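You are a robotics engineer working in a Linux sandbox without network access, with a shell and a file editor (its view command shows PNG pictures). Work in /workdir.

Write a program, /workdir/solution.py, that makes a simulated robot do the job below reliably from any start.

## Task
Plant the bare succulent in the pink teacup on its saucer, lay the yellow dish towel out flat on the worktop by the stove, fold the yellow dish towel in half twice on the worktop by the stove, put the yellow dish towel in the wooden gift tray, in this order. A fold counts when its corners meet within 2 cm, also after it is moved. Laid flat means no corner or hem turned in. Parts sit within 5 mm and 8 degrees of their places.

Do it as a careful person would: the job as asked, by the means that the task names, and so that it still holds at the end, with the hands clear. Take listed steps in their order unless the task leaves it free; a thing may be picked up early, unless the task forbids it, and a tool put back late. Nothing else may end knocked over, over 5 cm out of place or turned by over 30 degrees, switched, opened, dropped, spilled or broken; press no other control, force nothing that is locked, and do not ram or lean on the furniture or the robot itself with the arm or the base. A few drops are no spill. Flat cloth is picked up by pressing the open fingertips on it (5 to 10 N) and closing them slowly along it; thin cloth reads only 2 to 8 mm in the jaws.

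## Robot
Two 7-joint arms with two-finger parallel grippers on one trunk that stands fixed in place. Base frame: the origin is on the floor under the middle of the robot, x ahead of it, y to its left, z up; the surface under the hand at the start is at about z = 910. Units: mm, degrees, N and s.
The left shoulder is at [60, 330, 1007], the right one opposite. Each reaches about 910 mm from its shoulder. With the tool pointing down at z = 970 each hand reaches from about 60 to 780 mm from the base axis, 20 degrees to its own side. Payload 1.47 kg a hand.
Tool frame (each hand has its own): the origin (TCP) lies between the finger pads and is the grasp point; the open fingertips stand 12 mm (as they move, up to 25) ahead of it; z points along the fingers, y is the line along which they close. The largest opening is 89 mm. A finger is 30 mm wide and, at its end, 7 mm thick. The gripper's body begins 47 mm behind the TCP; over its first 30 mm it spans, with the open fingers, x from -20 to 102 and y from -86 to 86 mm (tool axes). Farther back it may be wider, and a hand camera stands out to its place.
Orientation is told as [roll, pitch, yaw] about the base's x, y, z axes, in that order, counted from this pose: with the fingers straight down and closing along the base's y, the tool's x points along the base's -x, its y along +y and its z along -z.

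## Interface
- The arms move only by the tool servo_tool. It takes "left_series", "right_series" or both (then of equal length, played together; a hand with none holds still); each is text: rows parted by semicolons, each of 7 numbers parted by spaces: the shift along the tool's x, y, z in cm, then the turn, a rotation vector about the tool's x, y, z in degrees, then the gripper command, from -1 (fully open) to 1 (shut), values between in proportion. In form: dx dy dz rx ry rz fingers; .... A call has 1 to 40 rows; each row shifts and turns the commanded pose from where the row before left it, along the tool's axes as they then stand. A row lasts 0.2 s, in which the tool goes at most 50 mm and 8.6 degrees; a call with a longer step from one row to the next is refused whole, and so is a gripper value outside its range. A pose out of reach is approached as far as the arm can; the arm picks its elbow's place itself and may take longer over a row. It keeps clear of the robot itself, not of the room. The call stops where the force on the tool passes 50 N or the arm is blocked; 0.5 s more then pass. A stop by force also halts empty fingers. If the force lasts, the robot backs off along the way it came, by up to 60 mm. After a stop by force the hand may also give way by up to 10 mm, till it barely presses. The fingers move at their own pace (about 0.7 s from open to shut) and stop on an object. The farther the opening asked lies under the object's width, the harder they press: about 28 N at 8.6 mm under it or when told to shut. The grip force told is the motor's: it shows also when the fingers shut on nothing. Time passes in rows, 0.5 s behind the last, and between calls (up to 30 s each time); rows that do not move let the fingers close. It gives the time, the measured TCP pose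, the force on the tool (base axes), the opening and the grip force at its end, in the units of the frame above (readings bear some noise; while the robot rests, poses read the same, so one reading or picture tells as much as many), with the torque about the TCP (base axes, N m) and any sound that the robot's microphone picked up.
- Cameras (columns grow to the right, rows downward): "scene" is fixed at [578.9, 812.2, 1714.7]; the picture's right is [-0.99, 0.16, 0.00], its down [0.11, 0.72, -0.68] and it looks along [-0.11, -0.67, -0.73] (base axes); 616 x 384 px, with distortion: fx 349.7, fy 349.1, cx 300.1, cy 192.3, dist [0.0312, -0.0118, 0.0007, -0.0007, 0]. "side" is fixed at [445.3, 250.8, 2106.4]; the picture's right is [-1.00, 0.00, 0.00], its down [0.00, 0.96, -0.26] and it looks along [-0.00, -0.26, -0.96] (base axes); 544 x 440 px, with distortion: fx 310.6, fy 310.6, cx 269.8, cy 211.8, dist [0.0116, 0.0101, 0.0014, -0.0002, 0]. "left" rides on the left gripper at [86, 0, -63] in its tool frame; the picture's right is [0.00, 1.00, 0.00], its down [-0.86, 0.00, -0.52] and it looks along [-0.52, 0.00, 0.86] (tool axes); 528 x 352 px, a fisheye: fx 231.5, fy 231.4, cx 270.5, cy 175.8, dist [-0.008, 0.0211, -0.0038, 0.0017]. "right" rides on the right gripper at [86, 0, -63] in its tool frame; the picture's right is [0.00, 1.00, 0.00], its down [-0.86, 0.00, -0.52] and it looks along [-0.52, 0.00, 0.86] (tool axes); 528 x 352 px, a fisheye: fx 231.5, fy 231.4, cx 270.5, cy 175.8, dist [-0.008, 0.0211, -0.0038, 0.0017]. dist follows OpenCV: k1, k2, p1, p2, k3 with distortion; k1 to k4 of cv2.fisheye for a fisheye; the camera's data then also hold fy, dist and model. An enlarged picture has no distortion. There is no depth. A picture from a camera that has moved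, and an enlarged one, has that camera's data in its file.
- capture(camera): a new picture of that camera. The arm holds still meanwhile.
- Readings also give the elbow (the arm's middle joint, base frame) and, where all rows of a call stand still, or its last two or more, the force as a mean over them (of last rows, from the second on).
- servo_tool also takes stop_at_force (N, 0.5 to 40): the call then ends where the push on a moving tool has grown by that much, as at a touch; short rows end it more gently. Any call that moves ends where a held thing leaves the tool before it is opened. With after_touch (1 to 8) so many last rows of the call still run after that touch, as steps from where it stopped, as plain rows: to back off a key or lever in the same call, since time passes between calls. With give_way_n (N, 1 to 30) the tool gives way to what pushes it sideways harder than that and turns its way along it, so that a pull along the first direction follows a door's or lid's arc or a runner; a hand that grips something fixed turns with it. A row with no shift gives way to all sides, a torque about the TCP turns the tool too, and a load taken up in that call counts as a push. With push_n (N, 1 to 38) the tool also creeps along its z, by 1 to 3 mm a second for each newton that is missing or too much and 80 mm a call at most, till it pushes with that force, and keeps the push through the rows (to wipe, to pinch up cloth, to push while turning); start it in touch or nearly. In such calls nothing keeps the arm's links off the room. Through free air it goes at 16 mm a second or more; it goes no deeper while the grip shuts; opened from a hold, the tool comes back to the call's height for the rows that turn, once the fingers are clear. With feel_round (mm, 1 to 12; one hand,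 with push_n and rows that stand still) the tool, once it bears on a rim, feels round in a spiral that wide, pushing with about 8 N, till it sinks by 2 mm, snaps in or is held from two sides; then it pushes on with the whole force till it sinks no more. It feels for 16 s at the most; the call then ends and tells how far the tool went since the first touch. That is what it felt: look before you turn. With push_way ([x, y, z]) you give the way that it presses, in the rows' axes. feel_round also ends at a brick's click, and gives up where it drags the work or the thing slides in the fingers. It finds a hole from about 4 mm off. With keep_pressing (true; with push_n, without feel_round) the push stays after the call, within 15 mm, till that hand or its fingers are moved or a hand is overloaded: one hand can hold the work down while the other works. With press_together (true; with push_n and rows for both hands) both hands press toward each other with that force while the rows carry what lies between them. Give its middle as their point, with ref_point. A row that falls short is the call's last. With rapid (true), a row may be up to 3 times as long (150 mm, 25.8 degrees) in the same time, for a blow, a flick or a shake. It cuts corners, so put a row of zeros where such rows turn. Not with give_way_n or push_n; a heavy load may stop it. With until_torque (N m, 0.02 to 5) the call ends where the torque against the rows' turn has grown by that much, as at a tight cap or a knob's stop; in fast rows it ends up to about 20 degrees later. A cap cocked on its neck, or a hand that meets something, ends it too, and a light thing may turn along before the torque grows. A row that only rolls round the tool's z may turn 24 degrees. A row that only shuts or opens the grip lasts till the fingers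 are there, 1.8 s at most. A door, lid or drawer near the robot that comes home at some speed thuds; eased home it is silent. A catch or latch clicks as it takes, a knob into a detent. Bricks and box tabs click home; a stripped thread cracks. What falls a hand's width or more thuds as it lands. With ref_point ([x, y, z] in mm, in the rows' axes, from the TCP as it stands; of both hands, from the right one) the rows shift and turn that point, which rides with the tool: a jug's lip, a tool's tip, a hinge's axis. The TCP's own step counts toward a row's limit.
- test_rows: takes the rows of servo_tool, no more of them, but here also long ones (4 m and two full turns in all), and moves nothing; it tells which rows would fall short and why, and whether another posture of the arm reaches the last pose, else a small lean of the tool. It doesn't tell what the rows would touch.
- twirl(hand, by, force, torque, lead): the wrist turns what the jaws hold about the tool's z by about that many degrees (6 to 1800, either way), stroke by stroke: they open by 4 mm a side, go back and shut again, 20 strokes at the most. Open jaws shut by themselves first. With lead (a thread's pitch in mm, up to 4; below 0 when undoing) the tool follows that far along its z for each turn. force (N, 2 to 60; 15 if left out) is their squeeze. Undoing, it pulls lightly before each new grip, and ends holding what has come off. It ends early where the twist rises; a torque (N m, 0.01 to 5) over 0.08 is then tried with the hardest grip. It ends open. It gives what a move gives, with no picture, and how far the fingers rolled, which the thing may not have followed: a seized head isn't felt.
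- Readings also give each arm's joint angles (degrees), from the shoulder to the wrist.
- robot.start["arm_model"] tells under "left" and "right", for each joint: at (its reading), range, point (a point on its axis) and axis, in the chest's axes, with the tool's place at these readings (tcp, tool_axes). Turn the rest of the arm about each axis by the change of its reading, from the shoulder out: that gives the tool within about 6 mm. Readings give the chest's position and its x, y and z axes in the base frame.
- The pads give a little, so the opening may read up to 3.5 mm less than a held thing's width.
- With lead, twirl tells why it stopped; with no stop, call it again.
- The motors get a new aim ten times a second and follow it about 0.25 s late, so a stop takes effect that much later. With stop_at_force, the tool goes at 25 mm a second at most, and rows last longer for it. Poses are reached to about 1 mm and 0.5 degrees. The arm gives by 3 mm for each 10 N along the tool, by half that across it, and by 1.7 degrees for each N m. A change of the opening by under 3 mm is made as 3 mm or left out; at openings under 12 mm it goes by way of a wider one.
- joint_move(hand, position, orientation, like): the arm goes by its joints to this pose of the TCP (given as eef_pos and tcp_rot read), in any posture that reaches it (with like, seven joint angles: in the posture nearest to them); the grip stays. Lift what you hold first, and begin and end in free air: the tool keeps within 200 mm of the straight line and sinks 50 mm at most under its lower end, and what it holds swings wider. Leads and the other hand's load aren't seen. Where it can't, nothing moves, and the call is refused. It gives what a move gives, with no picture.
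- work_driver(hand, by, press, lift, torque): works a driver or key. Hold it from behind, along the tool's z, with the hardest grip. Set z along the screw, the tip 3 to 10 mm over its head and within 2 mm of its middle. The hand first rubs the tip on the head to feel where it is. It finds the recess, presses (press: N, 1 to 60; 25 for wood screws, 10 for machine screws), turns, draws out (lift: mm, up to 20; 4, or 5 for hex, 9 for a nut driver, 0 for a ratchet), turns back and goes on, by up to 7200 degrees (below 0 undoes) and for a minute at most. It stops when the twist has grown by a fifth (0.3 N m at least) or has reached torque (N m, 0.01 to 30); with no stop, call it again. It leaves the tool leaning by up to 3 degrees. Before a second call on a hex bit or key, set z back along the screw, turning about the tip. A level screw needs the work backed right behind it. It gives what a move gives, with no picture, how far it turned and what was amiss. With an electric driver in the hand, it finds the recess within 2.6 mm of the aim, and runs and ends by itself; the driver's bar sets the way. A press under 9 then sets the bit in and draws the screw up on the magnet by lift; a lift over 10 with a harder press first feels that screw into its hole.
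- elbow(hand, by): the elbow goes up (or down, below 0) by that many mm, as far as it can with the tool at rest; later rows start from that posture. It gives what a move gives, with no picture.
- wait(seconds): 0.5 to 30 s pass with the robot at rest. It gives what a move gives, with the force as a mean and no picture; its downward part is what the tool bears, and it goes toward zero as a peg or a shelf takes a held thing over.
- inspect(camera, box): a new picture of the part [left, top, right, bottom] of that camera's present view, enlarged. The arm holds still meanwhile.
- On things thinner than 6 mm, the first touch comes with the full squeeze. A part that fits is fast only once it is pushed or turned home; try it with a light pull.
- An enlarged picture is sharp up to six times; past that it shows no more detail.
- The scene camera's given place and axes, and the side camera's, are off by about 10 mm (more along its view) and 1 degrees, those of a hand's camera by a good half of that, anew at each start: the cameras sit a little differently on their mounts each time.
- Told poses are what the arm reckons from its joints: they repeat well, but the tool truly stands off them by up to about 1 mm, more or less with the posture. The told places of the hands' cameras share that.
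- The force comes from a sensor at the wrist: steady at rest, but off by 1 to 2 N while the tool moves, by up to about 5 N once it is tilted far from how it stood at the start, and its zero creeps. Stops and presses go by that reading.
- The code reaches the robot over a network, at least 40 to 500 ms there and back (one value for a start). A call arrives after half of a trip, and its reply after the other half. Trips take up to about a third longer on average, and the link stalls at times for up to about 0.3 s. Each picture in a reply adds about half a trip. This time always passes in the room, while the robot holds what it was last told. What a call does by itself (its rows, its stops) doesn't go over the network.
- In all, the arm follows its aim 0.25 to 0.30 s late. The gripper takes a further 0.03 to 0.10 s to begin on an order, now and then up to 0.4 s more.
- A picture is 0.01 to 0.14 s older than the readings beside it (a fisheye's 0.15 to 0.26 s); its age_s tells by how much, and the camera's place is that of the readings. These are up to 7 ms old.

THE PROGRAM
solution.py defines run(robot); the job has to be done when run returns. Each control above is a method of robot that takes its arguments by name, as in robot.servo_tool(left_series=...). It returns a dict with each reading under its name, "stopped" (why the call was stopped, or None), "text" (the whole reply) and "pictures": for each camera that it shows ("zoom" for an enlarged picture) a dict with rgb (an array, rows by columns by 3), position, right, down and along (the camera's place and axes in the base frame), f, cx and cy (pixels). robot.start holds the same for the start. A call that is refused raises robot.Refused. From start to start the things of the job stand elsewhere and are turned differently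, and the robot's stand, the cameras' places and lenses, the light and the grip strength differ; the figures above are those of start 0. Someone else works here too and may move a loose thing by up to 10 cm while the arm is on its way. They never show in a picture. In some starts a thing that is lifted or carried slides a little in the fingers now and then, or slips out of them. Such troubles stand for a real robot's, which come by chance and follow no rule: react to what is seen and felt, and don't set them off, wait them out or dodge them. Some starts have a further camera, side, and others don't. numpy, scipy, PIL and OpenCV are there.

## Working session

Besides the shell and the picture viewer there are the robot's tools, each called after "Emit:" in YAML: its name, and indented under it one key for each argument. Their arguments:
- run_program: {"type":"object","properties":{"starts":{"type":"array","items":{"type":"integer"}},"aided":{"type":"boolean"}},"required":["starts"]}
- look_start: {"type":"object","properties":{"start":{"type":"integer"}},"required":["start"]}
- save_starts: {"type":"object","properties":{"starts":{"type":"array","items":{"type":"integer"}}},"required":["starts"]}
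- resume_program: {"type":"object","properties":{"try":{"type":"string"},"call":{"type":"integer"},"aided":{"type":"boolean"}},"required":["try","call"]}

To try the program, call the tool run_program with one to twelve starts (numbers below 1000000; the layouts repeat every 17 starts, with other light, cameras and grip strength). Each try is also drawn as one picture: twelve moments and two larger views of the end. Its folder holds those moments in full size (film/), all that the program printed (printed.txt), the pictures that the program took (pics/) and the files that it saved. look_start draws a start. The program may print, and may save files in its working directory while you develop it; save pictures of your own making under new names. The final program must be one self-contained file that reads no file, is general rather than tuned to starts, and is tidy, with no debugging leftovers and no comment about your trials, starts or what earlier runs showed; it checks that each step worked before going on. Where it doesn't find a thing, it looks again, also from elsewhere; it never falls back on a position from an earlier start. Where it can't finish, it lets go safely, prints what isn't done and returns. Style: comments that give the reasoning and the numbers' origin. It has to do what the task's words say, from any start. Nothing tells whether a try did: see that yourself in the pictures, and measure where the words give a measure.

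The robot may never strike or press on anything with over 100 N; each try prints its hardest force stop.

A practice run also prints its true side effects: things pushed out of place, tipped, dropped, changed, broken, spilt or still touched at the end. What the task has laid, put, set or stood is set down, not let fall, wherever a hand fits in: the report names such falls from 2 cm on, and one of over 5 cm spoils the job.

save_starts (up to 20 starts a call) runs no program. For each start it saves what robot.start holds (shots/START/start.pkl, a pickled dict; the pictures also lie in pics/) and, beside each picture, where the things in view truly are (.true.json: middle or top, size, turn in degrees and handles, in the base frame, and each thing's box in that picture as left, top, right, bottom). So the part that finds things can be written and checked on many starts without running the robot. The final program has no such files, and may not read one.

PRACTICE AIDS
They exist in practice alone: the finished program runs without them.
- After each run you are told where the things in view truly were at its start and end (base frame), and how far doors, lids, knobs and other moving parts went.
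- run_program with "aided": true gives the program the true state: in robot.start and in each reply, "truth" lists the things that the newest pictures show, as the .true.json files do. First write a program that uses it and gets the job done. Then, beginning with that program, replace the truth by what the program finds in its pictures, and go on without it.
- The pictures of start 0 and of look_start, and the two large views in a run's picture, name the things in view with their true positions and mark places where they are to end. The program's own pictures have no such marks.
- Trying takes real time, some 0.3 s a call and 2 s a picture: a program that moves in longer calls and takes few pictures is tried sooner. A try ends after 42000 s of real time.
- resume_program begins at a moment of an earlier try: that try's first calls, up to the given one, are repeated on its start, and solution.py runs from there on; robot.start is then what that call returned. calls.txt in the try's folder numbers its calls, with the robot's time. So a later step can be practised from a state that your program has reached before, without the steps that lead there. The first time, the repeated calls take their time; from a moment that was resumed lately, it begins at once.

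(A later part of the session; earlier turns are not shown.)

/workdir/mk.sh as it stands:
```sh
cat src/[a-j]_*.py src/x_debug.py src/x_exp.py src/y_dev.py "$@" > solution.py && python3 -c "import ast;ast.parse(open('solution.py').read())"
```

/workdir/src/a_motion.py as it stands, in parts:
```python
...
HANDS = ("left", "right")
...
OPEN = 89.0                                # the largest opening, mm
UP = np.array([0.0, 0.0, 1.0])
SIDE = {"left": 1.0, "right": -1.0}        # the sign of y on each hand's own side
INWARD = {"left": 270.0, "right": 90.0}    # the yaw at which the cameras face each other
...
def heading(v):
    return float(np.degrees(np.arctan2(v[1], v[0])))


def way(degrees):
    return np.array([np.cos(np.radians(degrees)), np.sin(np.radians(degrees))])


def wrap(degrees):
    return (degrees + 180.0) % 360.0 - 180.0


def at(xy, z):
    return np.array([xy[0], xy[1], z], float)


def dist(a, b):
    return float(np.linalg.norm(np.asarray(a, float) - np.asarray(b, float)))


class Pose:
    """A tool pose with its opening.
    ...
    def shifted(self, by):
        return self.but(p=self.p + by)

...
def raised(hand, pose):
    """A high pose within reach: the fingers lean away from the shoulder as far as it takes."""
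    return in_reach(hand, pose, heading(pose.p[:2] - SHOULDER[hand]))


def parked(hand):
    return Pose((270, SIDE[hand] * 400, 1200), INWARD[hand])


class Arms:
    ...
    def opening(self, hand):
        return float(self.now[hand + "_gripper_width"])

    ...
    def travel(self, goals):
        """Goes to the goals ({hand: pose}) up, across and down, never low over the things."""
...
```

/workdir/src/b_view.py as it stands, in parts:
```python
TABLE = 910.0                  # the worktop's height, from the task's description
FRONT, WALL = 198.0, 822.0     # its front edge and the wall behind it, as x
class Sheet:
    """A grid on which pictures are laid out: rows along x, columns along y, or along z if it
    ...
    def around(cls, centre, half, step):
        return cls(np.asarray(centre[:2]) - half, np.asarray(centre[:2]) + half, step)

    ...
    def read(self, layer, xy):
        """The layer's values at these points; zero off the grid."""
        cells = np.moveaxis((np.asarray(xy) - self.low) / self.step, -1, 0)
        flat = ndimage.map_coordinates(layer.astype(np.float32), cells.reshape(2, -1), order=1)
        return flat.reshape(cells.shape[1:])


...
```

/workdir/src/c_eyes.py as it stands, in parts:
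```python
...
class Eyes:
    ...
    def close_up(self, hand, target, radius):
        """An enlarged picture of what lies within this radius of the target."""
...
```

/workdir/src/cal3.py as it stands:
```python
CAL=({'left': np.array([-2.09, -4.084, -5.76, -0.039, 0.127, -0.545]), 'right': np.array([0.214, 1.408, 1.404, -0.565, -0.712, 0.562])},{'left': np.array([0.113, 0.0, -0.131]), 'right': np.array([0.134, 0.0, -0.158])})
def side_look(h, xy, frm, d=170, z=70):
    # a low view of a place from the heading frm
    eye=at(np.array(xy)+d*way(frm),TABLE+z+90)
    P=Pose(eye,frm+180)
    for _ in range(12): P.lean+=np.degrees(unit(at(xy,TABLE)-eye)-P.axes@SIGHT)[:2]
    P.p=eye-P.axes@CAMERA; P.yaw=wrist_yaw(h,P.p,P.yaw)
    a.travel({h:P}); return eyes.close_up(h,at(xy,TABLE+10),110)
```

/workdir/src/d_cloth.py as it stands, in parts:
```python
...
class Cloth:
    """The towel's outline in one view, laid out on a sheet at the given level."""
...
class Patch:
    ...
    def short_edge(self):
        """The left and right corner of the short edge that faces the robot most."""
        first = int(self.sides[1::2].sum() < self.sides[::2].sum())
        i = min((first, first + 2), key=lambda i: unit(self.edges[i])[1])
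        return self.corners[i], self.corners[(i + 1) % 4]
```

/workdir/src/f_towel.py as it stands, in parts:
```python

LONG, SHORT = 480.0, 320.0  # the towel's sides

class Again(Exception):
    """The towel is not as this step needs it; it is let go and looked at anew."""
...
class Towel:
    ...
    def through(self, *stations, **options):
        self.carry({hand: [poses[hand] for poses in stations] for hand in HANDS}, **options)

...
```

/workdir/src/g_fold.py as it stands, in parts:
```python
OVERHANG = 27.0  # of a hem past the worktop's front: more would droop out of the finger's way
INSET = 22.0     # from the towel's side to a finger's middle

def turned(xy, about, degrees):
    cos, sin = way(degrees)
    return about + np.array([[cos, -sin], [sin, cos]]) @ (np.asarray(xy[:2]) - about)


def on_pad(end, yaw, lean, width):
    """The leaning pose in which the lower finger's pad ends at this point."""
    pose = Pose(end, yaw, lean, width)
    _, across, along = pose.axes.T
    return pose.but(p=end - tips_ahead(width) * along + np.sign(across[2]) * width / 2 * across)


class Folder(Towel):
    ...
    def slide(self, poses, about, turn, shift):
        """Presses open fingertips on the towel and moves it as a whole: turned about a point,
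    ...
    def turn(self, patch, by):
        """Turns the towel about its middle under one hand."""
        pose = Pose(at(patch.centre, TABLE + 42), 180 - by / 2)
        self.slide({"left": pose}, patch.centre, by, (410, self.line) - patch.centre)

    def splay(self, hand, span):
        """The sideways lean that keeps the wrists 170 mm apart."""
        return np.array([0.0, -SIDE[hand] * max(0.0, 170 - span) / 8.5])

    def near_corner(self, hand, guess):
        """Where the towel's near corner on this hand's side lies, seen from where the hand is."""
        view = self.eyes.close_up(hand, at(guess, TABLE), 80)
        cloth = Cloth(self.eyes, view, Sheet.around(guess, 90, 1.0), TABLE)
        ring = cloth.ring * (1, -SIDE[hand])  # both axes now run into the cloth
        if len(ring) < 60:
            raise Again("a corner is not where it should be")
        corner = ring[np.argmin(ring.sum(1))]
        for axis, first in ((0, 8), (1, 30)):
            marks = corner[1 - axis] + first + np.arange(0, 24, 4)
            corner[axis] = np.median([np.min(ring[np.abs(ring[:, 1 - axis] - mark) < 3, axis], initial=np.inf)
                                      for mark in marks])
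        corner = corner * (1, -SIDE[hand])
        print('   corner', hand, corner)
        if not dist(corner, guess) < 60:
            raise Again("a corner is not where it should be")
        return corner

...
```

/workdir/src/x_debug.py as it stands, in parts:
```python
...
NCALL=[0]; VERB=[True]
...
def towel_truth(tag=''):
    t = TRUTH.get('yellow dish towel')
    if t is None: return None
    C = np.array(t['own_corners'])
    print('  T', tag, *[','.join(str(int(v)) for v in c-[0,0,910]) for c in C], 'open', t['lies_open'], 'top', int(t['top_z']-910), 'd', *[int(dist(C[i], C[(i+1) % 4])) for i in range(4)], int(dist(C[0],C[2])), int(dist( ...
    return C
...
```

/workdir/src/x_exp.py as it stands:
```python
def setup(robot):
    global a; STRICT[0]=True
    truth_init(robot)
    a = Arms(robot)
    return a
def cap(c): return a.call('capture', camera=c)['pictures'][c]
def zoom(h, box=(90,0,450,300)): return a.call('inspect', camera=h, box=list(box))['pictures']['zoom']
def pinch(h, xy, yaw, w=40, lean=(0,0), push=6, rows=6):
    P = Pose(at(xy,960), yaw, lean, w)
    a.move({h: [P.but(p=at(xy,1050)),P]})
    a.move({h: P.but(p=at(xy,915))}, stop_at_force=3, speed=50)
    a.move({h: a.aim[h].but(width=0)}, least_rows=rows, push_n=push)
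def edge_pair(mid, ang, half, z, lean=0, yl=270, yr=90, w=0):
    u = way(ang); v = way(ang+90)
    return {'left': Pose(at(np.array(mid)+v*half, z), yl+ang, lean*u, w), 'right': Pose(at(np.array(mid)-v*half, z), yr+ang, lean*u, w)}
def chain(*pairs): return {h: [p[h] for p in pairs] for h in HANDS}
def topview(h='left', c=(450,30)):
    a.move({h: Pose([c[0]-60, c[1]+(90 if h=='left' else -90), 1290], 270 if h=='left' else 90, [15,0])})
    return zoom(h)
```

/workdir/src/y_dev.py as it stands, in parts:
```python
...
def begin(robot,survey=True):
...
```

View /workdir/v/m.png

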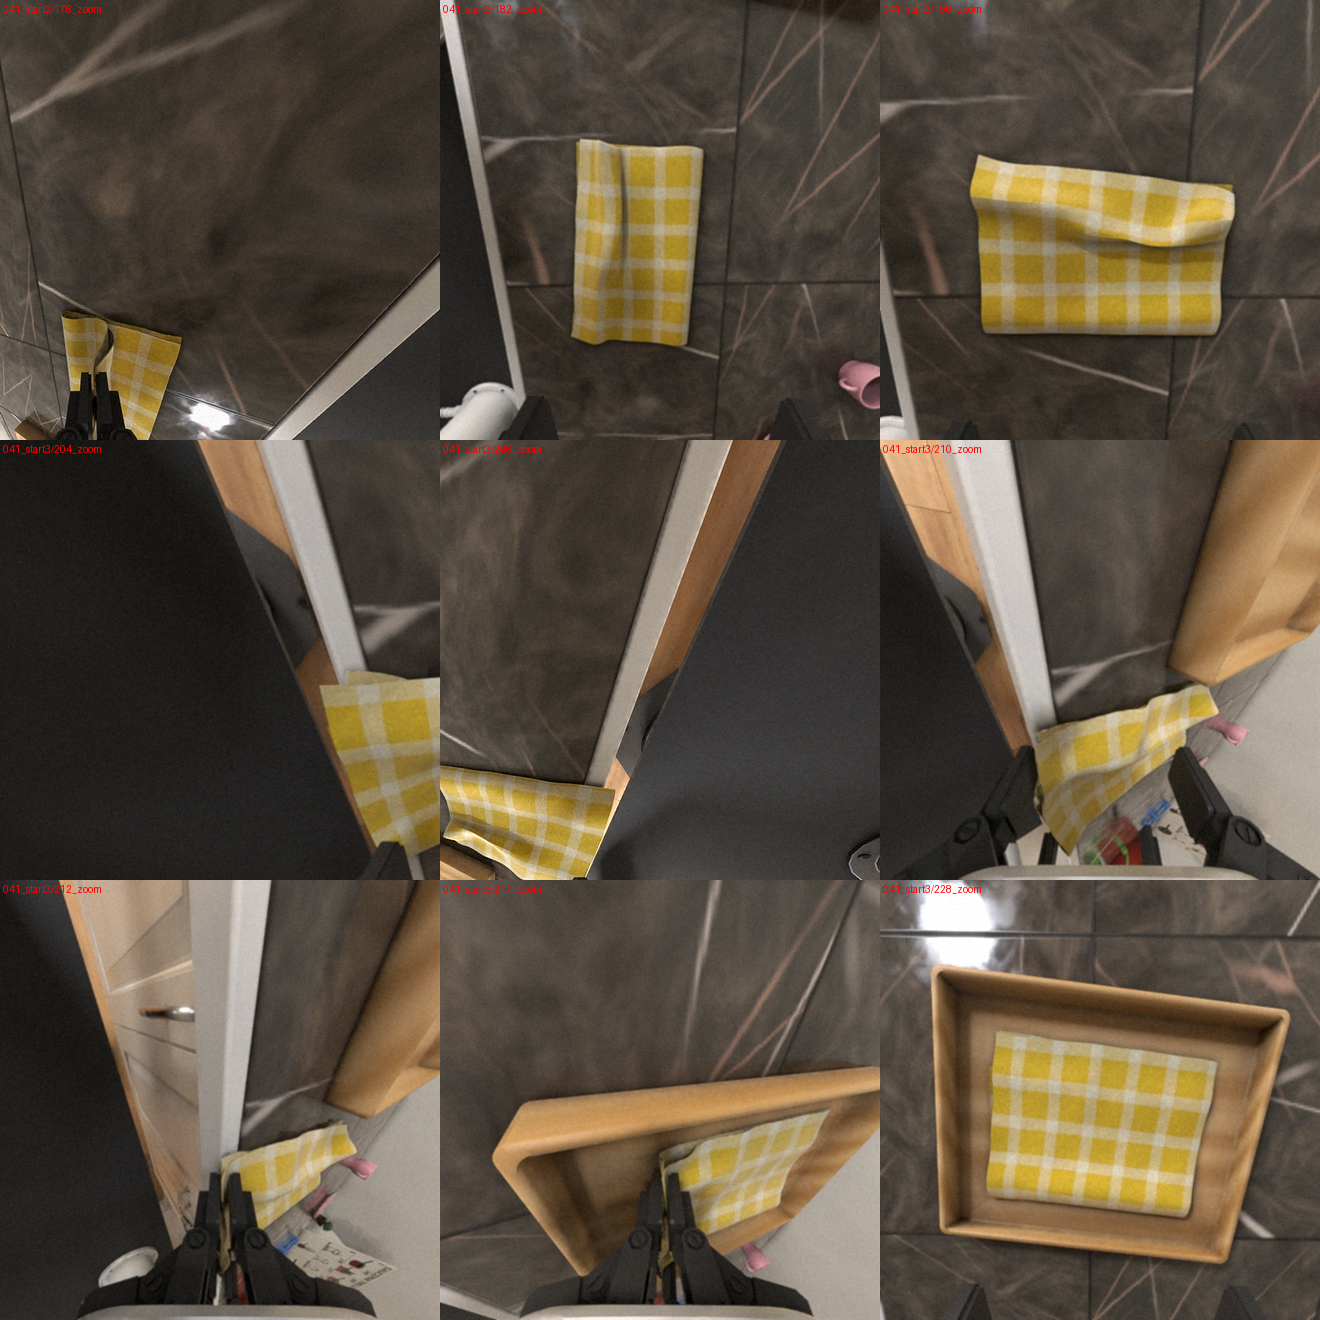

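```bash
cd /workdir && cp src/g_fold.py v/g_fold_old.py && python3 - <<'E'
s=open('src/g_fold.py').read()
i=s.index('    def near_corner(')
s=s[:i]+'''    def near_corner(self, hand, guess, skew):
        """Where the near corner of the lying layer is on this hand's side, seen from where the
        hand stands. It is told from its two edges, clear of the fingers."""
        view = self.eyes.close_up(hand, at(guess, TABLE), 90)
        cloth = Cloth(self.eyes, view, Sheet.around(guess, 100, 1.0), TABLE)
        axes = np.array([way(skew), -SIDE[hand] * way(skew + 90)])  # both run into the cloth
        ring = cloth.ring @ axes.T
        if len(ring) < 40:
            raise Again("a corner is not where it should be")
        corner = ring[np.argmin(ring.sum(1))]
        for axis, marks in ((0, (4, 8, 12, 16, 20)), (1, (28, 32, 36, 40, 44))):
            strips = [ring[np.abs(ring[:, 1 - axis] - corner[1 - axis] - mark) < 3, axis] for mark in marks]
            corner[axis] = np.median([strip.min() for strip in strips if len(strip)] or corner[axis])
        return corner @ axes

    def near_corners(self, middle, skew=0.0):
        half = way(skew + 90) * (self.span / 2 + INSET)
        corners = np.array([self.near_corner(hand, middle + SIDE[hand] * half, skew) for hand in HANDS])
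        print('   corners', corners.ravel())
        if abs(dist(*corners) - 2 * np.linalg.norm(half)) > 40:
            raise Again("a corner is not where it should be")
        return corners

    def hem(self, xy, z, lean=35.0, skew=0.0, width=0.0):
        """Both hands on a hem whose middle is at xy, z above the worktop (one height, or one
        for each hand). The fingers lean along the heading skew, square to the hem."""
        poses = {}
        for hand, height in zip(HANDS, np.broadcast_to(z, 2)):
            end = at(xy + SIDE[hand] * self.span / 2 * way(skew + 90), TABLE + height)
            tilt = turned((lean, 0) + self.splay(hand, self.span), np.zeros(2), skew)
            tilt = raised(hand, on_pad(end, INWARD[hand] + skew, tilt, width).shifted(10 * UP)).lean
            poses[hand] = on_pad(end, INWARD[hand] + skew, tilt, width)
        return poses

    def take_hem(self, patch):
        """Slides the near short edge over the worktop's front and takes it by its faces."""
        arms, ends = self.arms, patch.short_edge()
        middle, width = np.mean(ends, axis=0), dist(*ends)
        turn, span = wrap(90 - heading(ends[0] - ends[1])), max(width - 90, 110)
        goal = np.array([FRONT - OVERHANG, 0.0])
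        self.slide({hand: Pose(at(turned(middle + (90, SIDE[hand] * span / 2), middle, -turn), TABLE + 42),
                               INWARD[hand] - turn, self.splay(hand, span)) for hand in HANDS},
                   middle, turn, goal - middle)
        self.span = width - 2 * INSET
        self.through(self.hem((FRONT - 10, 0), 120, width=OPEN))
        corners = self.near_corners(goal)
        towel_truth('over')
        y = corners[:, 1].mean()
        self.span = dist(*corners) - 2 * INSET
        self.depth = (FRONT - corners[:, 0]) * 1.1 - 6
        self.through(*[self.hem((FRONT + dx, y), z, width=OPEN) for dx, z in ((-37, 20), (-37, -35), (-8, -35))])
        self.through(self.hem((FRONT - 7, y), 7, width=OPEN), speed=60)
        self.through(*[self.hem((FRONT - 7, y), 7, width=w) for w in (70, 52, 36, 22, 10, 0, 0)])
        self.held = dict.fromkeys(HANDS, 0.0)
        print('  HEM #', NCALL[0], [arms.opening(h) for h in HANDS], self.depth); zoom('left'); towel_truth('gripped')
        self.through(self.hem((200, y), 70))

    def comb(self, length, depth):
        """Hangs the towel beyond the worktop's front, so that its end is drawn up over that edge
        and lands flat instead of tucking under."""
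        self.through(self.hem((200, 0), length + 15, 20), self.hem((150, 0), length + 15, 20),
                     self.hem((150, 0), length - depth, 20), speed=170)

    def lay_again(self, patch):
        """Turns the towel end for end; the corners that were pinched hang free and fall flat."""
        self.take_hem(patch)
        self.comb(LONG - 20, 200)
        self.through(self.hem((330, 0), 200, 20), self.hem((560, 0), 70, 0), self.hem((650, 0), 10, -8), speed=140)
        self.held = {}
        self.through(*[self.hem((650 + dx, 0), z, -8, width=w) for dx, z, w in
                       ((0, 10, 25), (0, 8, 50), (0, 8, 50), (40, 8, 50), (40, 80, 50))], speed=70)

    def let_go(self, xy, z, lean, skew, back):
        """Opens a little and backs the lower fingers out from under the hem."""
        self.held = {}
        self.through(*[self.hem(xy - by * way(skew), z + up, lean, skew, width) for by, up, width in
                       ((0, 0, 12), (0, 0, 24), (0, 0, 24), (back, 3, 24), (back + 5, 70, 24))], speed=70)

    def fold(self, patch, length, lift, trials=()):
        """Hangs the towel by its near hem, trails the lower half out away from the robot, turns
        back and lays the held corners on the two that lie."""
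        self.take_hem(patch)
        free, rise = length - self.depth.mean(), length / 2 - self.depth.mean()
        middle, skew, lift = np.array([285.0, 0.0]), 0.0, np.full(2, float(lift))
        self.comb(free, 60)
        self.through(self.hem((150 + 0.5 * free, 0), 0.55 * free, 20),
                     self.hem(middle + (0.8 * free, 0), 0.3 * free, 20), speed=140)
        print('  TRAILED #', NCALL[0])
        for attempt in range(len(trials) + 3):
            if attempt < len(trials): lift[:] = trials[attempt]
            self.through(self.hem(middle + (length / 2 + 15) * way(skew), rise - 15, 5, skew), speed=140)
            corners = self.near_corners(middle, skew)
            towel_truth('apex')
            ends = corners + np.outer(self.depth, way(skew))
            middle, end, skew = corners.mean(0), ends.mean(0), heading(ends[0] - ends[1]) - 90
            u = way(skew)
            self.through(self.hem(end + (rise - 20) * u, rise - 20 + lift, 5, skew),
                         self.hem(end + 40 * u, 40 + lift, 35, skew), speed=120)
            self.through(self.hem(end - PULL * u, 18, 45, skew), speed=60)
            lying = self.near_corners(middle, skew)
            short = (corners - lying) @ u - PULL
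            aside = (lying.mean(0) - middle) @ way(skew + 90)
            print('   lift', lift, 'pad', end - PULL * u, round(skew, 1), 'short', short, 'aside', round(aside, 1)); towel_truth('placed')
            if attempt >= len(trials) - 1 and np.abs(short).max() < 6 and abs(aside) < 6:
                break
            lift += 0.8 * short
            middle = lying.mean(0)
            self.through(self.hem(end + 40 * u, 50, 35, skew))
        self.let_go(end - PULL * u, 18, 45, skew, 45)
        self.arms.travel({"right": parked("right")})
        patch = self.patch(middle + length / 4 * u, 220)
        print('  FOLDED #', NCALL[0], patch.sides, patch.flaw); towel_truth('folded')
        return patch
'''
s=s.replace("INSET = 22.0 ","PULL = 12.0\nINSET = 22.0 ").replace("(410, self.line)","(410, 0)")
open('src/g_fold.py','w').write(s)
s=open('src/f_towel.py').read()
s=s.replace("LONG, SHORT = 480.0, 320.0","LONG, SHORT = 450.0, 315.0")
open('src/f_towel.py','w').write(s)
E
cat > src/e29.py <<'E'
def run(robot):
    global tw
    begin(robot,False); tw=Folder(a,eyes,0)
    p=tw.patch((460,40),250); print(p.sides,p.flaw)
    tw.lay_again(p); a.travel({'right':parked('right')})
    p=tw.patch((450,0),250); print('#',NCALL[0],p.sides,p.flaw); towel_truth('relaid')
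    p=tw.fold(p,LONG,10,(0,20,10))
    tw.turn(p,90)
    p=tw.patch((410,0),220); print('#',NCALL[0],p.sides,p.flaw); towel_truth('turned')
    p=tw.fold(p,SHORT,10,(0,20,10))
E
sh mk.sh src/cal3.py src/e29.py
```

```text
(no output)
```

Emit:
resume_program:
  try: "021_start3"
  call: 80
  aided: true

```text
start 3: the program crashed; ended at 437 s after 210 calls; force stops 0; side effects: gift towel is still touched; picture: runs/045_start3/film.png
truly, at the start (base frame, mm): small pink saucer middle [609.0, -307.0, 919.0], turned -119.0 degrees; pink teacup middle [682.0, -174.0, 936.0], turned 177.0 degrees; bare succulent middle [657.0, -434.0, 945.0], turned 106.0 degrees; yellow dish towel middle [588.0, -21.0, 935.0], its own corners [[465.0, 30.0, 925.0], [568.0, 74.0, 912.0], [693.0, -127.0, 911.0], [529.0, 4.0, 932.0]], 20% lying open; worktop by the stove top [510.0, 0.0, 910.0], turned -90.0 degrees; tray top [496.0, 391.0, 917.0], turned -96.0 degrees; green trellis dome middle [308.0, -550.0, 948.0], turned -90.0 degrees; blue trellis hoop middle [526.0, -550.0, 918.0], turned -90.0 degrees; wooden gift tray middle [496.0, 391.0, 930.0], turned -96.0 degrees
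truly, at the end (base frame, mm): small pink saucer middle [609.0, -307.0, 919.0], turned -119.0 degrees; pink teacup middle [695.0, -178.0, 936.0], turned 153.0 degrees; bare succulent middle [657.0, -434.0, 945.0], turned 106.0 degrees; yellow dish towel middle [284.0, 33.0, 919.0], its own corners [[338.0, 158.0, 916.0], [168.0, 21.0, 895.0], [255.0, -147.0, 911.0], [291.0, -107.0, 964.0]], 34% lying open; worktop by the stove top [510.0, 0.0, 910.0], turned -90.0 degrees; tray top [496.0, 391.0, 917.0], turned -96.0 degrees; wooden gift tray middle [496.0, 391.0, 930.0], turned -96.0 degrees
truly, parts that move: middle back unit cupboard door turns from 0 (shut) to 94 (open) degrees: 0 at the start, 0 to 0 on the way, 0 at the end
,1 283,-122,1 263,-107,34 open 0.29 top 50 d 175 187 41 292 298 171
   corners [ 241.4  136.6  276.2 -123.4]
  T apex 507,145,15 231,58,1 283,-122,1 449,-92,146 open 0.37 top 146 d 289 187 222 276 348 301
   corners [ 258.   133.4  278.5 -122.3]
   lift [10. 10.] pad [266.9   7.2] 7.0 short [-28.1 -14.4] aside -2.2
  T placed 369,166,1 227,60,1 283,-123,1 264,-106,34 open 0.3 top 47 d 177 191 41 293 301 173
   corners [ 219.1  133.   276.2 -124.3]
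  T apex 519,137,16 227,60,1 283,-123,1 451,-87,145 open 0.38 top 145 d 302 191 224 267 351 304
   corners [ 238.5  128.4  285.5 -125.3]
   lift [-12.5  -1.5] pad [255.8   4.4] 11.9 short [-30.  -20.9] aside -5.7
  T placed 345,173,1 216,54,1 291,-126,1 263,-109,35 open 0.3 top 46 d 175 195 47 295 303 173
   corners [ 209.5  125.5  282.4 -127.2]
  T apex 501,154,16 216,54,1 289,-126,1 452,-75,145 open 0.38 top 145 d 302 194 223 267 351 305
   corners [ 209.7  119.2  256.4 -138. ]
   lift [-36.5 -18.2] pad [254.    0.1] 15.5 short [-10.4  15.9] aside -4.8
  T placed 337,156,7 176,33,-2 261,-139,1 270,-113,35 open 0.32 top 53 d 202 191 43 278 304 177
   corners [ 165.7  110.8  253.6 -139.6]
  T apex 456,156,17 176,33,-2 260,-139,1 427,-73,146 open 0.4 top 146 d 306 191 230 264 354 310
  SHORT of {'left': (array([221.1,  95.3, 925.1]), 288.75143504225906), 'right': (array([286.3, -96.6, 964.4]), 108.75143504225906)} every row is in reach elbows [-197.0, 364.9, 1152.9] [-112.0, -448.0, 1219.1]
Traceback (most recent call last):
  File "solution.py", line 1286, in run
    p=tw.fold(p,SHORT,10,(0,20,10))
  File "solution.py", line 975, in fold
    self.through(self.hem(end + (rise - 20) * u, rise - 20 + lift, 5, skew),
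    ~~~~~~~~~~~~^^^^^^^^^^^^^^^^^^^^^^^^^^^^^^^^^^^^^^^^^^^^^^^^^^^^^^^^^^^^
  File "solution.py", line 779, in through
    self.carry({hand: [poses[hand] for poses in stations] for hand in HANDS}, **options)
    ~~~~~~~~~~^^^^^^^^^^^^^^^^^^^^^^^^^^^^^^^^^^^^^^^^^^^^^^^^^^^^^^^^^^^^^^^^^^^^^^^^^^
  File "solution.py", line 685, in carry
    raise Again(self.arms.now["stopped"] or "a pose was out of reach")
<run_path>.Again: a pose was out of reach
```

```bash
cd /workdir && grep -v "^   corners" runs/045_start3/printed.txt | cut -c1-150 | head -70
```

```text
cy 50
[462.4 309.7 450.4 321.7] 19.751070424241217
  T over 625,166,2 628,-138,5 177,-155,-1 177,159,-10 open 0.98 top 9 d 304 451 314 448 551 540
  HEM # 16 [2.0, 2.0] [18.2 18.8]
  T gripped 618,171,2 627,-136,5 182,-152,22 178,153,27 open 1.0 top 27 d 307 445 305 441 542 534
# 25 [460.8 319.6 453.8 321.9] 15.380952902091401
  T relaid 228,179,1 215,-130,1 669,-156,1 683,154,1 open 1.0 top 6 d 309 454 310 455 553 547
  T over 175,155,-10 180,-154,-11 630,-156,1 628,157,1 open 0.99 top 6 d 309 450 313 453 551 545
  HEM # 38 [2.0, 2.4] [19.3 16.4]
  T gripped 177,149,27 179,-139,24 619,-161,1 621,154,1 open 1.0 top 27 d 288 441 315 444 540 530
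  TRAILED # 42
  T apex 524,149,215 523,-141,214 271,-158,6 272,157,2 open 0.61 top 215 d 290 327 315 330 449 443
   lift [0. 0.] pad [270.9  -1.7] -1.6 short [-18.4 -11.9] aside -9.2
  T placed 259,148,34 252,-141,33 247,-157,6 257,157,2 open 0.51 top 34 d 289 31 314 33 306 299
  T apex 510,131,214 504,-159,213 244,-157,7 259,157,2 open 0.62 top 214 d 290 331 314 329 443 452
   lift [20. 20.] pad [250.2  -2.4] -3.7 short [-15.7  -6.7] aside -7.4
  T placed 244,147,34 226,-141,33 222,-154,6 245,158,2 open 0.51 top 34 d 288 30 312 33 303 301
  T apex 491,123,213 472,-166,213 220,-155,6 246,158,2 open 0.6 top 213 d 289 326 314 325 439 447
   lift [10. 10.] pad [223.8   1.9] -9.8 short [-11.   -7.3] aside -1.9
  T placed 233,151,33 185,-133,33 181,-143,6 243,166,2 open 0.5 top 33 d 288 29 315 35 299 306
  T apex 475,106,213 425,-178,214 181,-143,6 243,166,2 open 0.6 top 214 d 288 322 315 319 437 443
   lift [1.2 4.1] pad [211.9   9.8] -12.5 short [-15.9   2.4] aside -1.2
  T placed 231,158,35 167,-124,33 162,-136,-10 232,169,2 open 0.51 top 35 d 289 44 313 34 305 301
  T apex 465,105,216 403,-179,214 166,-136,-18 231,169,2 open 0.59 top 216 d 290 334 312 323 449 442
   lift [-11.5   6. ] pad [208.1  12.1] -10.3 short [-14.5   9.7] aside -5.1
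  T placed 219,161,34 168,-122,33 164,-137,-23 217,172,2 open 0.51 top 34 d 287 58 314 33 308 299
  T apex 453,114,214 400,-170,214 166,-137,-25 217,171,2 open 0.59 top 214 d 288 336 313 322 449 441
   lift [-23.1  13.8] pad [200.8  12.2] -6.9 short [-41.4  12.7] aside -12.6
  T placed 203,163,34 169,-125,33 174,-139,-56 178,172,-19 open 0.48 top 34 d 290 90 313 59 316 301
  FOLDED # 119 [192.9 318.1 231.3 329.6] 8.495835119744218
  T folded 311,157,8 271,-152,6 174,-138,-56 178,172,-19 open 0.48 top 17 d 311 115 312 136 331 338
# 126 [318.3 249.  323.3 252.2] 10.100060961361136
  T turned 253,29,9 560,-28,6 534,-172,5 228,-114,1 open 0.55 top 12 d 312 146 311 145 345 342
  T over 174,27,3 488,22,6 488,-124,5 175,-119,-5 open 0.54 top 12 d 314 146 313 146 348 343
  HEM # 139 [2.4, 2.0] [21.5 18.7]
  T gripped 171,26,8 484,20,6 477,-129,1 179,-114,27 open 0.54 top 27 d 313 149 299 141 343 333
  TRAILED # 143
  T apex 540,127,17 244,57,1 275,-117,1 457,-115,145 open 0.39 top 145 d 304 176 232 286 360 309
   lift [0. 0.] pad [273.8   9.4] 1.3 short [-31.4 -16.9] aside -1.6
  T placed 387,163,1 234,57,1 279,-122,1 260,-104,34 open 0.31 top 42 d 186 184 42 297 304 166
  T apex 532,127,18 234,57,1 280,-122,1 451,-101,145 open 0.39 top 145 d 306 184 224 273 354 304
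   lift [20. 20.] pad [266.7   7.4] 5.7 short [-23.8 -18. ] aside -3.4
  T placed 371,163,1 231,58,1 283,-122,1 263,-107,34 open 0.29 top 50 d 175 187 41 292 298 171
  T apex 507,145,15 231,58,1 283,-122,1 449,-92,146 open 0.37 top 146 d 289 187 222 276 348 301
   lift [10. 10.] pad [266.9   7.2] 7.0 short [-28.1 -14.4] aside -2.2
  T placed 369,166,1 227,60,1 283,-123,1 264,-106,34 open 0.3 top 47 d 177 191 41 293 301 173
  T apex 519,137,16 227,60,1 283,-123,1 451,-87,145 open 0.38 top 145 d 302 191 224 267 351 304
   lift [-12.5  -1.5] pad [255.8   4.4] 11.9 short [-30.  -20.9] aside -5.7
  T placed 345,173,1 216,54,1 291,-126,1 263,-109,35 open 0.3 top 46 d 175 195 47 295 303 173
  T apex 501,154,16 216,54,1 289,-126,1 452,-75,145 open 0.38 top 145 d 302 194 223 267 351 305
   lift [-36.5 -18.2] pad [254.    0.1] 15.5 short [-10.4  15.9] aside -4.8
  T placed 337,156,7 176,33,-2 261,-139,1 270,-113,35 open 0.32 top 53 d 202 191 43 278 304 177
  T apex 456,156,17 176,33,-2 260,-139,1 427,-73,146 open 0.4 top 146 d 306 191 230 264 354 310
  SHORT of {'left': (array([221.1,  95.3, 925.1]), 288.75143504225906), 'right': (array([286.3, -96.6, 964.4]), 108.75143504225906)} every row is in r
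Traceback (most recent call last):
  File "solution.py", line 1286, in run
    p=tw.fold(p,SHORT,10,(0,20,10))
  File "solution.py", line 975, in fold
    self.through(self.hem(end + (rise - 20) * u, rise - 20 + lift, 5, skew),
    ~~~~~~~~~~~~^^^^^^^^^^^^^^^^^^^^^^^^^^^^^^^^^^^^^^^^^^^^^^^^^^^^^^^^^^^^
  File "solution.py", line 779, in through
    self.carry({hand: [poses[hand] for poses in stations] for hand in HANDS}, **options)
    ~~~~~~~~~~^^^^^^^^^^^^^^^^^^^^^^^^^^^^^^^^^^^^^^^^^^^^^^^^^^^^^^^^^^^^^^^^^^^^^^^^^^
  File "solution.py", line 685, in carry
```

```bash
cd /workdir; ls; ls src; wc -l src/*.py; cat mk.sh; cat src/a_motion.py
```

```text
lay.py
lib.py
mc.py
mk.sh
mont.py
pics
room.py
runs
shots
show.sh
solution.py
src
start0
summ.py
t1.py
t2.py
t3.py
t4.py
t5.py
t6.py
t7.py
t8.py
t9.py
v
a_motion.py
b_view.py
c_eyes.py
cal3.py
d_cloth.py
e1.py
e10.py
e11.py
e12.py
e13.py
e14.py
e15.py
e16.py
e17.py
e18.py
e19.py
e2.py
e20.py
e21.py
e22.py
e23.py
e24.py
e25.py
e26.py
e27.py
e28.py
e29.py
e3.py
e4.py
e5.py
e6.py
e7.py
e8.py
e9.py
e_things.py
f_towel.py
g_fold.py
h_plant.py
x_debug.py
x_exp.py
xlib.py
y_dev.py
   214 src/a_motion.py
   125 src/b_view.py
    70 src/c_eyes.py
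     8 src/cal3.py
   122 src/d_cloth.py
    23 src/e1.py
    34 src/e10.py
    15 src/e11.py
    78 src/e12.py
    22 src/e13.py
    11 src/e14.py
    15 src/e15.py
    15 src/e16.py
    42 src/e17.py
    19 src/e18.py
     2 src/e19.py
    14 src/e2.py
    17 src/e20.py
    14 src/e21.py
    21 src/e22.py
    18 src/e23.py
    53 src/e24.py
    29 src/e25.py
    13 src/e26.py
    22 src/e27.py
    22 src/e28.py
    10 src/e29.py
    15 src/e3.py
    16 src/e4.py
    19 src/e5.py
    15 src/e6.py
    43 src/e7.py
    17 src/e8.py
    15 src/e9.py
    96 src/e_things.py
   206 src/f_towel.py
   158 src/g_fold.py
   165 src/h_plant.py
    45 src/x_debug.py
    19 src/x_exp.py
    50 src/xlib.py
    48 src/y_dev.py
  1975 total
cat src/[a-j]_*.py src/x_debug.py src/x_exp.py src/y_dev.py "$@" > solution.py && python3 -c "import ast;ast.parse(open('solution.py').read())"
import cv2
import numpy as np
from scipy import ndimage
from scipy.optimize import least_squares
from scipy.spatial.distance import cdist
from scipy.spatial.transform import Rotation
from scipy.stats import theilslopes

HANDS = ("left", "right")
OTHER = {"left": "right", "right": "left"}
SHOULDER = {"left": np.array([60.0, 330.0]), "right": np.array([60.0, -330.0])}
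FINGERS_DOWN = np.diag([-1.0, 1.0, -1.0])  # the tool's axes at roll = pitch = yaw = 0
OPEN = 89.0                                # the largest opening, mm
UP = np.array([0.0, 0.0, 1.0])
SIDE = {"left": 1.0, "right": -1.0}        # the sign of y on each hand's own side
INWARD = {"left": 270.0, "right": 90.0}    # the yaw at which the cameras face each other
CRUISE = 1090.0                            # a TCP height that clears all but the far clutter


class Failed(Exception):
    """A step that could not be done; the text says what is missing."""


def unit(v):
    v = np.asarray(v, float)
    return v / max(np.linalg.norm(v), 1e-9)


def heading(v):
    return float(np.degrees(np.arctan2(v[1], v[0])))


def way(degrees):
    return np.array([np.cos(np.radians(degrees)), np.sin(np.radians(degrees))])


def wrap(degrees):
    return (degrees + 180.0) % 360.0 - 180.0


def at(xy, z):
    return np.array([xy[0], xy[1], z], float)


def dist(a, b):
    return float(np.linalg.norm(np.asarray(a, float) - np.asarray(b, float)))


class Pose:
    """A tool pose with its opening.

    yaw is where the hand's camera faces with the fingers down (the jaws close across that
    way), and is not wrapped, so that it also says which way round the wrist goes. lean is a
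    level vector: the fingers swing out toward it by its length in degrees.
    """

    def __init__(self, p, yaw, lean=(0.0, 0.0), width=OPEN):
        self.p, self.yaw = np.array(p, float), float(yaw)
        self.lean, self.width = np.array(lean, float), float(width)

    def but(self, **changes):
        return Pose(**{**vars(self), **changes})

    def shifted(self, by):
        return self.but(p=self.p + by)

    def toward(self, other, share):
        return Pose(**{k: v + (getattr(other, k) - v) * share for k, v in vars(self).items()})

    @property
    def axes(self):
        swing = Rotation.from_rotvec([self.lean[1], -self.lean[0], 0.0], degrees=True)
        return (swing * Rotation.from_euler("z", self.yaw, degrees=True)).as_matrix() @ FINGERS_DOWN


def wrist_yaw(hand, xy, yaw):
    """The turn of this yaw that the wrist has: its stops lie where the camera faces away
    from the shoulder, so it covers the one full turn from that heading on."""
    out = heading(np.asarray(xy[:2]) - SHOULDER[hand])
    return out + (yaw - out) % 360.0


def wrist_room(hand, xy, yaw):
    """Degrees between this yaw and the wrist's stops."""
    return abs(wrap(yaw - heading(np.asarray(xy[:2]) - SHOULDER[hand])))


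def stretch(hand, pose):
    """How far the wrist's bend would lie from the shoulder. By the arm's model the bend is
    247 mm behind the TCP and 76 mm beside the tool's axis, and the straight arm spans 649 mm."""
    z = pose.axes[:, 2]
    back = pose.p - 247 * z - at(SHOULDER[hand], 1007)
    return float(np.hypot(back @ z, np.linalg.norm(np.cross(back, z)) - 76))


def in_reach(hand, pose, toward=None):
    """The pose with the least lean that brings it well within reach. The lean is along the
    tool's x unless a heading is given, so that both fingertips stay level."""
    for degrees in range(0, 81, 2):
        for side in (way(pose.yaw), -way(pose.yaw)) if toward is None else (way(toward),):
            leaned = pose.but(lean=pose.lean + degrees * side)
            if stretch(hand, leaned) < 628:
                return leaned
    return pose


def raised(hand, pose):
    """A high pose within reach: the fingers lean away from the shoulder as far as it takes."""
    return in_reach(hand, pose, heading(pose.p[:2] - SHOULDER[hand]))


def parked(hand):
    return Pose((270, SIDE[hand] * 400, 1200), INWARD[hand])


class Arms:
    """Turns poses in the base frame into rows, and keeps the newest readings."""

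    def __init__(self, robot):
        self.robot, self.now = robot, robot.start
        self.aim = {}
        for hand in HANDS:
            held = self.now[hand + "_grip_force"] > 5
            self.aim[hand] = self.measured(hand, 0.0 if held else self.opening(hand))

    def call(self, name, **arguments):
        reply = getattr(self.robot, name)(**arguments)
        if "left_eef_pos" in reply:
            self.now = reply
        return reply

    def axes(self, hand):
        turn = Rotation.from_euler("xyz", self.now[hand + "_tcp_rot"], degrees=True)
        return turn.as_matrix() @ FINGERS_DOWN

    def place(self, hand):
        return np.array(self.now[hand + "_eef_pos"], float)

    def opening(self, hand):
        return float(self.now[hand + "_gripper_width"])

    def force(self, hand):
        return np.array(self.now[hand + "_wrist_force"], float)

    def measured(self, hand, width):
        axes, p = self.axes(hand), self.place(hand)
        lean = unit(axes[:2, 2]) * np.degrees(np.arccos(np.clip(-axes[2, 2], -1, 1)))
        turn = Pose(p, 0, lean).axes.T @ axes
        yaw = -heading(turn[:2, 0])
        # The last joint reads zero with the camera facing the shoulder; it settles the turn.
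        last = self.now[hand + "_joint angles"][6] * (1 if hand == "left" else -1)
        rough = heading(p[:2] - SHOULDER[hand]) + 180 + last
        return Pose(p, rough + wrap(yaw - rough), lean, width)

    def plan(self, goals, speed, turn_rate, least_rows):
        """Poses row by row through the goals, the hands in step."""
        track = {hand: [self.aim[hand]] for hand in goals}
        for leg in zip(*goals.values()):
            rows = least_rows
            for hand, goal in zip(goals, leg):
                start = track[hand][-1]
                turn = abs(goal.yaw - start.yaw) + dist(goal.lean, start.lean)
                rows = max(rows, dist(goal.p, start.p) / (0.2 * speed), turn / (0.2 * turn_rate))
            rows = int(np.ceil(rows - 0.005))
            for hand, goal in zip(goals, leg):
                start = track[hand][-1]
                track[hand] += [start.toward(goal, (i + 1) / rows) for i in range(rows)]
        return track

    @staticmethod
    def series(poses):
        rows = []
        for a, b in zip(poses, poses[1:]):
            shift = a.axes.T @ (b.p - a.p) / 10
            turn = Rotation.from_matrix(a.axes.T @ b.axes).as_rotvec(degrees=True)
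            grip = np.clip(1 - 2 * b.width / OPEN, -1, 1)
            rows.append(" ".join(f"{v:.4f}" for v in (*shift, *turn, grip)))
        return "; ".join(rows)

    def move(self, goals, speed=230.0, turn_rate=42.0, least_rows=1, **options):
        """Moves the hands through their goals ({hand: pose or list of poses}); True if all
        arrived. The default paces are just under a row's limits of 50 mm and 8.6 degrees."""
        goals = {h: g if isinstance(g, list) else [g] for h, g in goals.items()}
        track = self.plan(goals, speed, turn_rate, least_rows)
        rows = len(next(iter(track.values()))) - 1
        for first in range(0, rows, 40):
            part = {hand: poses[first:first + 41] for hand, poses in track.items()}
            reply = self.call("servo_tool", **options,
                              **{h + "_series": self.series(p) for h, p in part.items()})
            arrived = not reply["stopped"]
            for hand, poses in part.items():
                real = self.measured(hand, poses[-1].width)
                arrived &= dist(real.p, poses[-1].p) < 8 or "push_n" in options
                # Rows count from the commanded pose, from which a loaded arm stands off.
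                loaded = np.linalg.norm(self.force(hand)) > 3 and not options
                self.aim[hand] = poses[-1] if arrived and loaded else real
            if not arrived:
                return False
        return True

    def travel(self, goals):
        """Goes to the goals ({hand: pose}) up, across and down, never low over the things."""
        legs = {}
        for hand, goal in goals.items():
            start = self.aim[hand]
            level = max(CRUISE, min(start.p[2], goal.p[2]))
            legs[hand] = [raised(hand, pose.but(p=at(pose.p, max(pose.p[2], level))))
                          for pose in (start, goal)] + [goal]
        return self.move(legs, least_rows=0)

    def touch(self, hand, depth, force=3.0, speed=25.0):
        """Lowers the hand till it meets something; False if nothing came within the depth."""
        self.move({hand: self.aim[hand].shifted(-depth * UP)}, speed, stop_at_force=force)
        return bool(self.now["stopped"])
```

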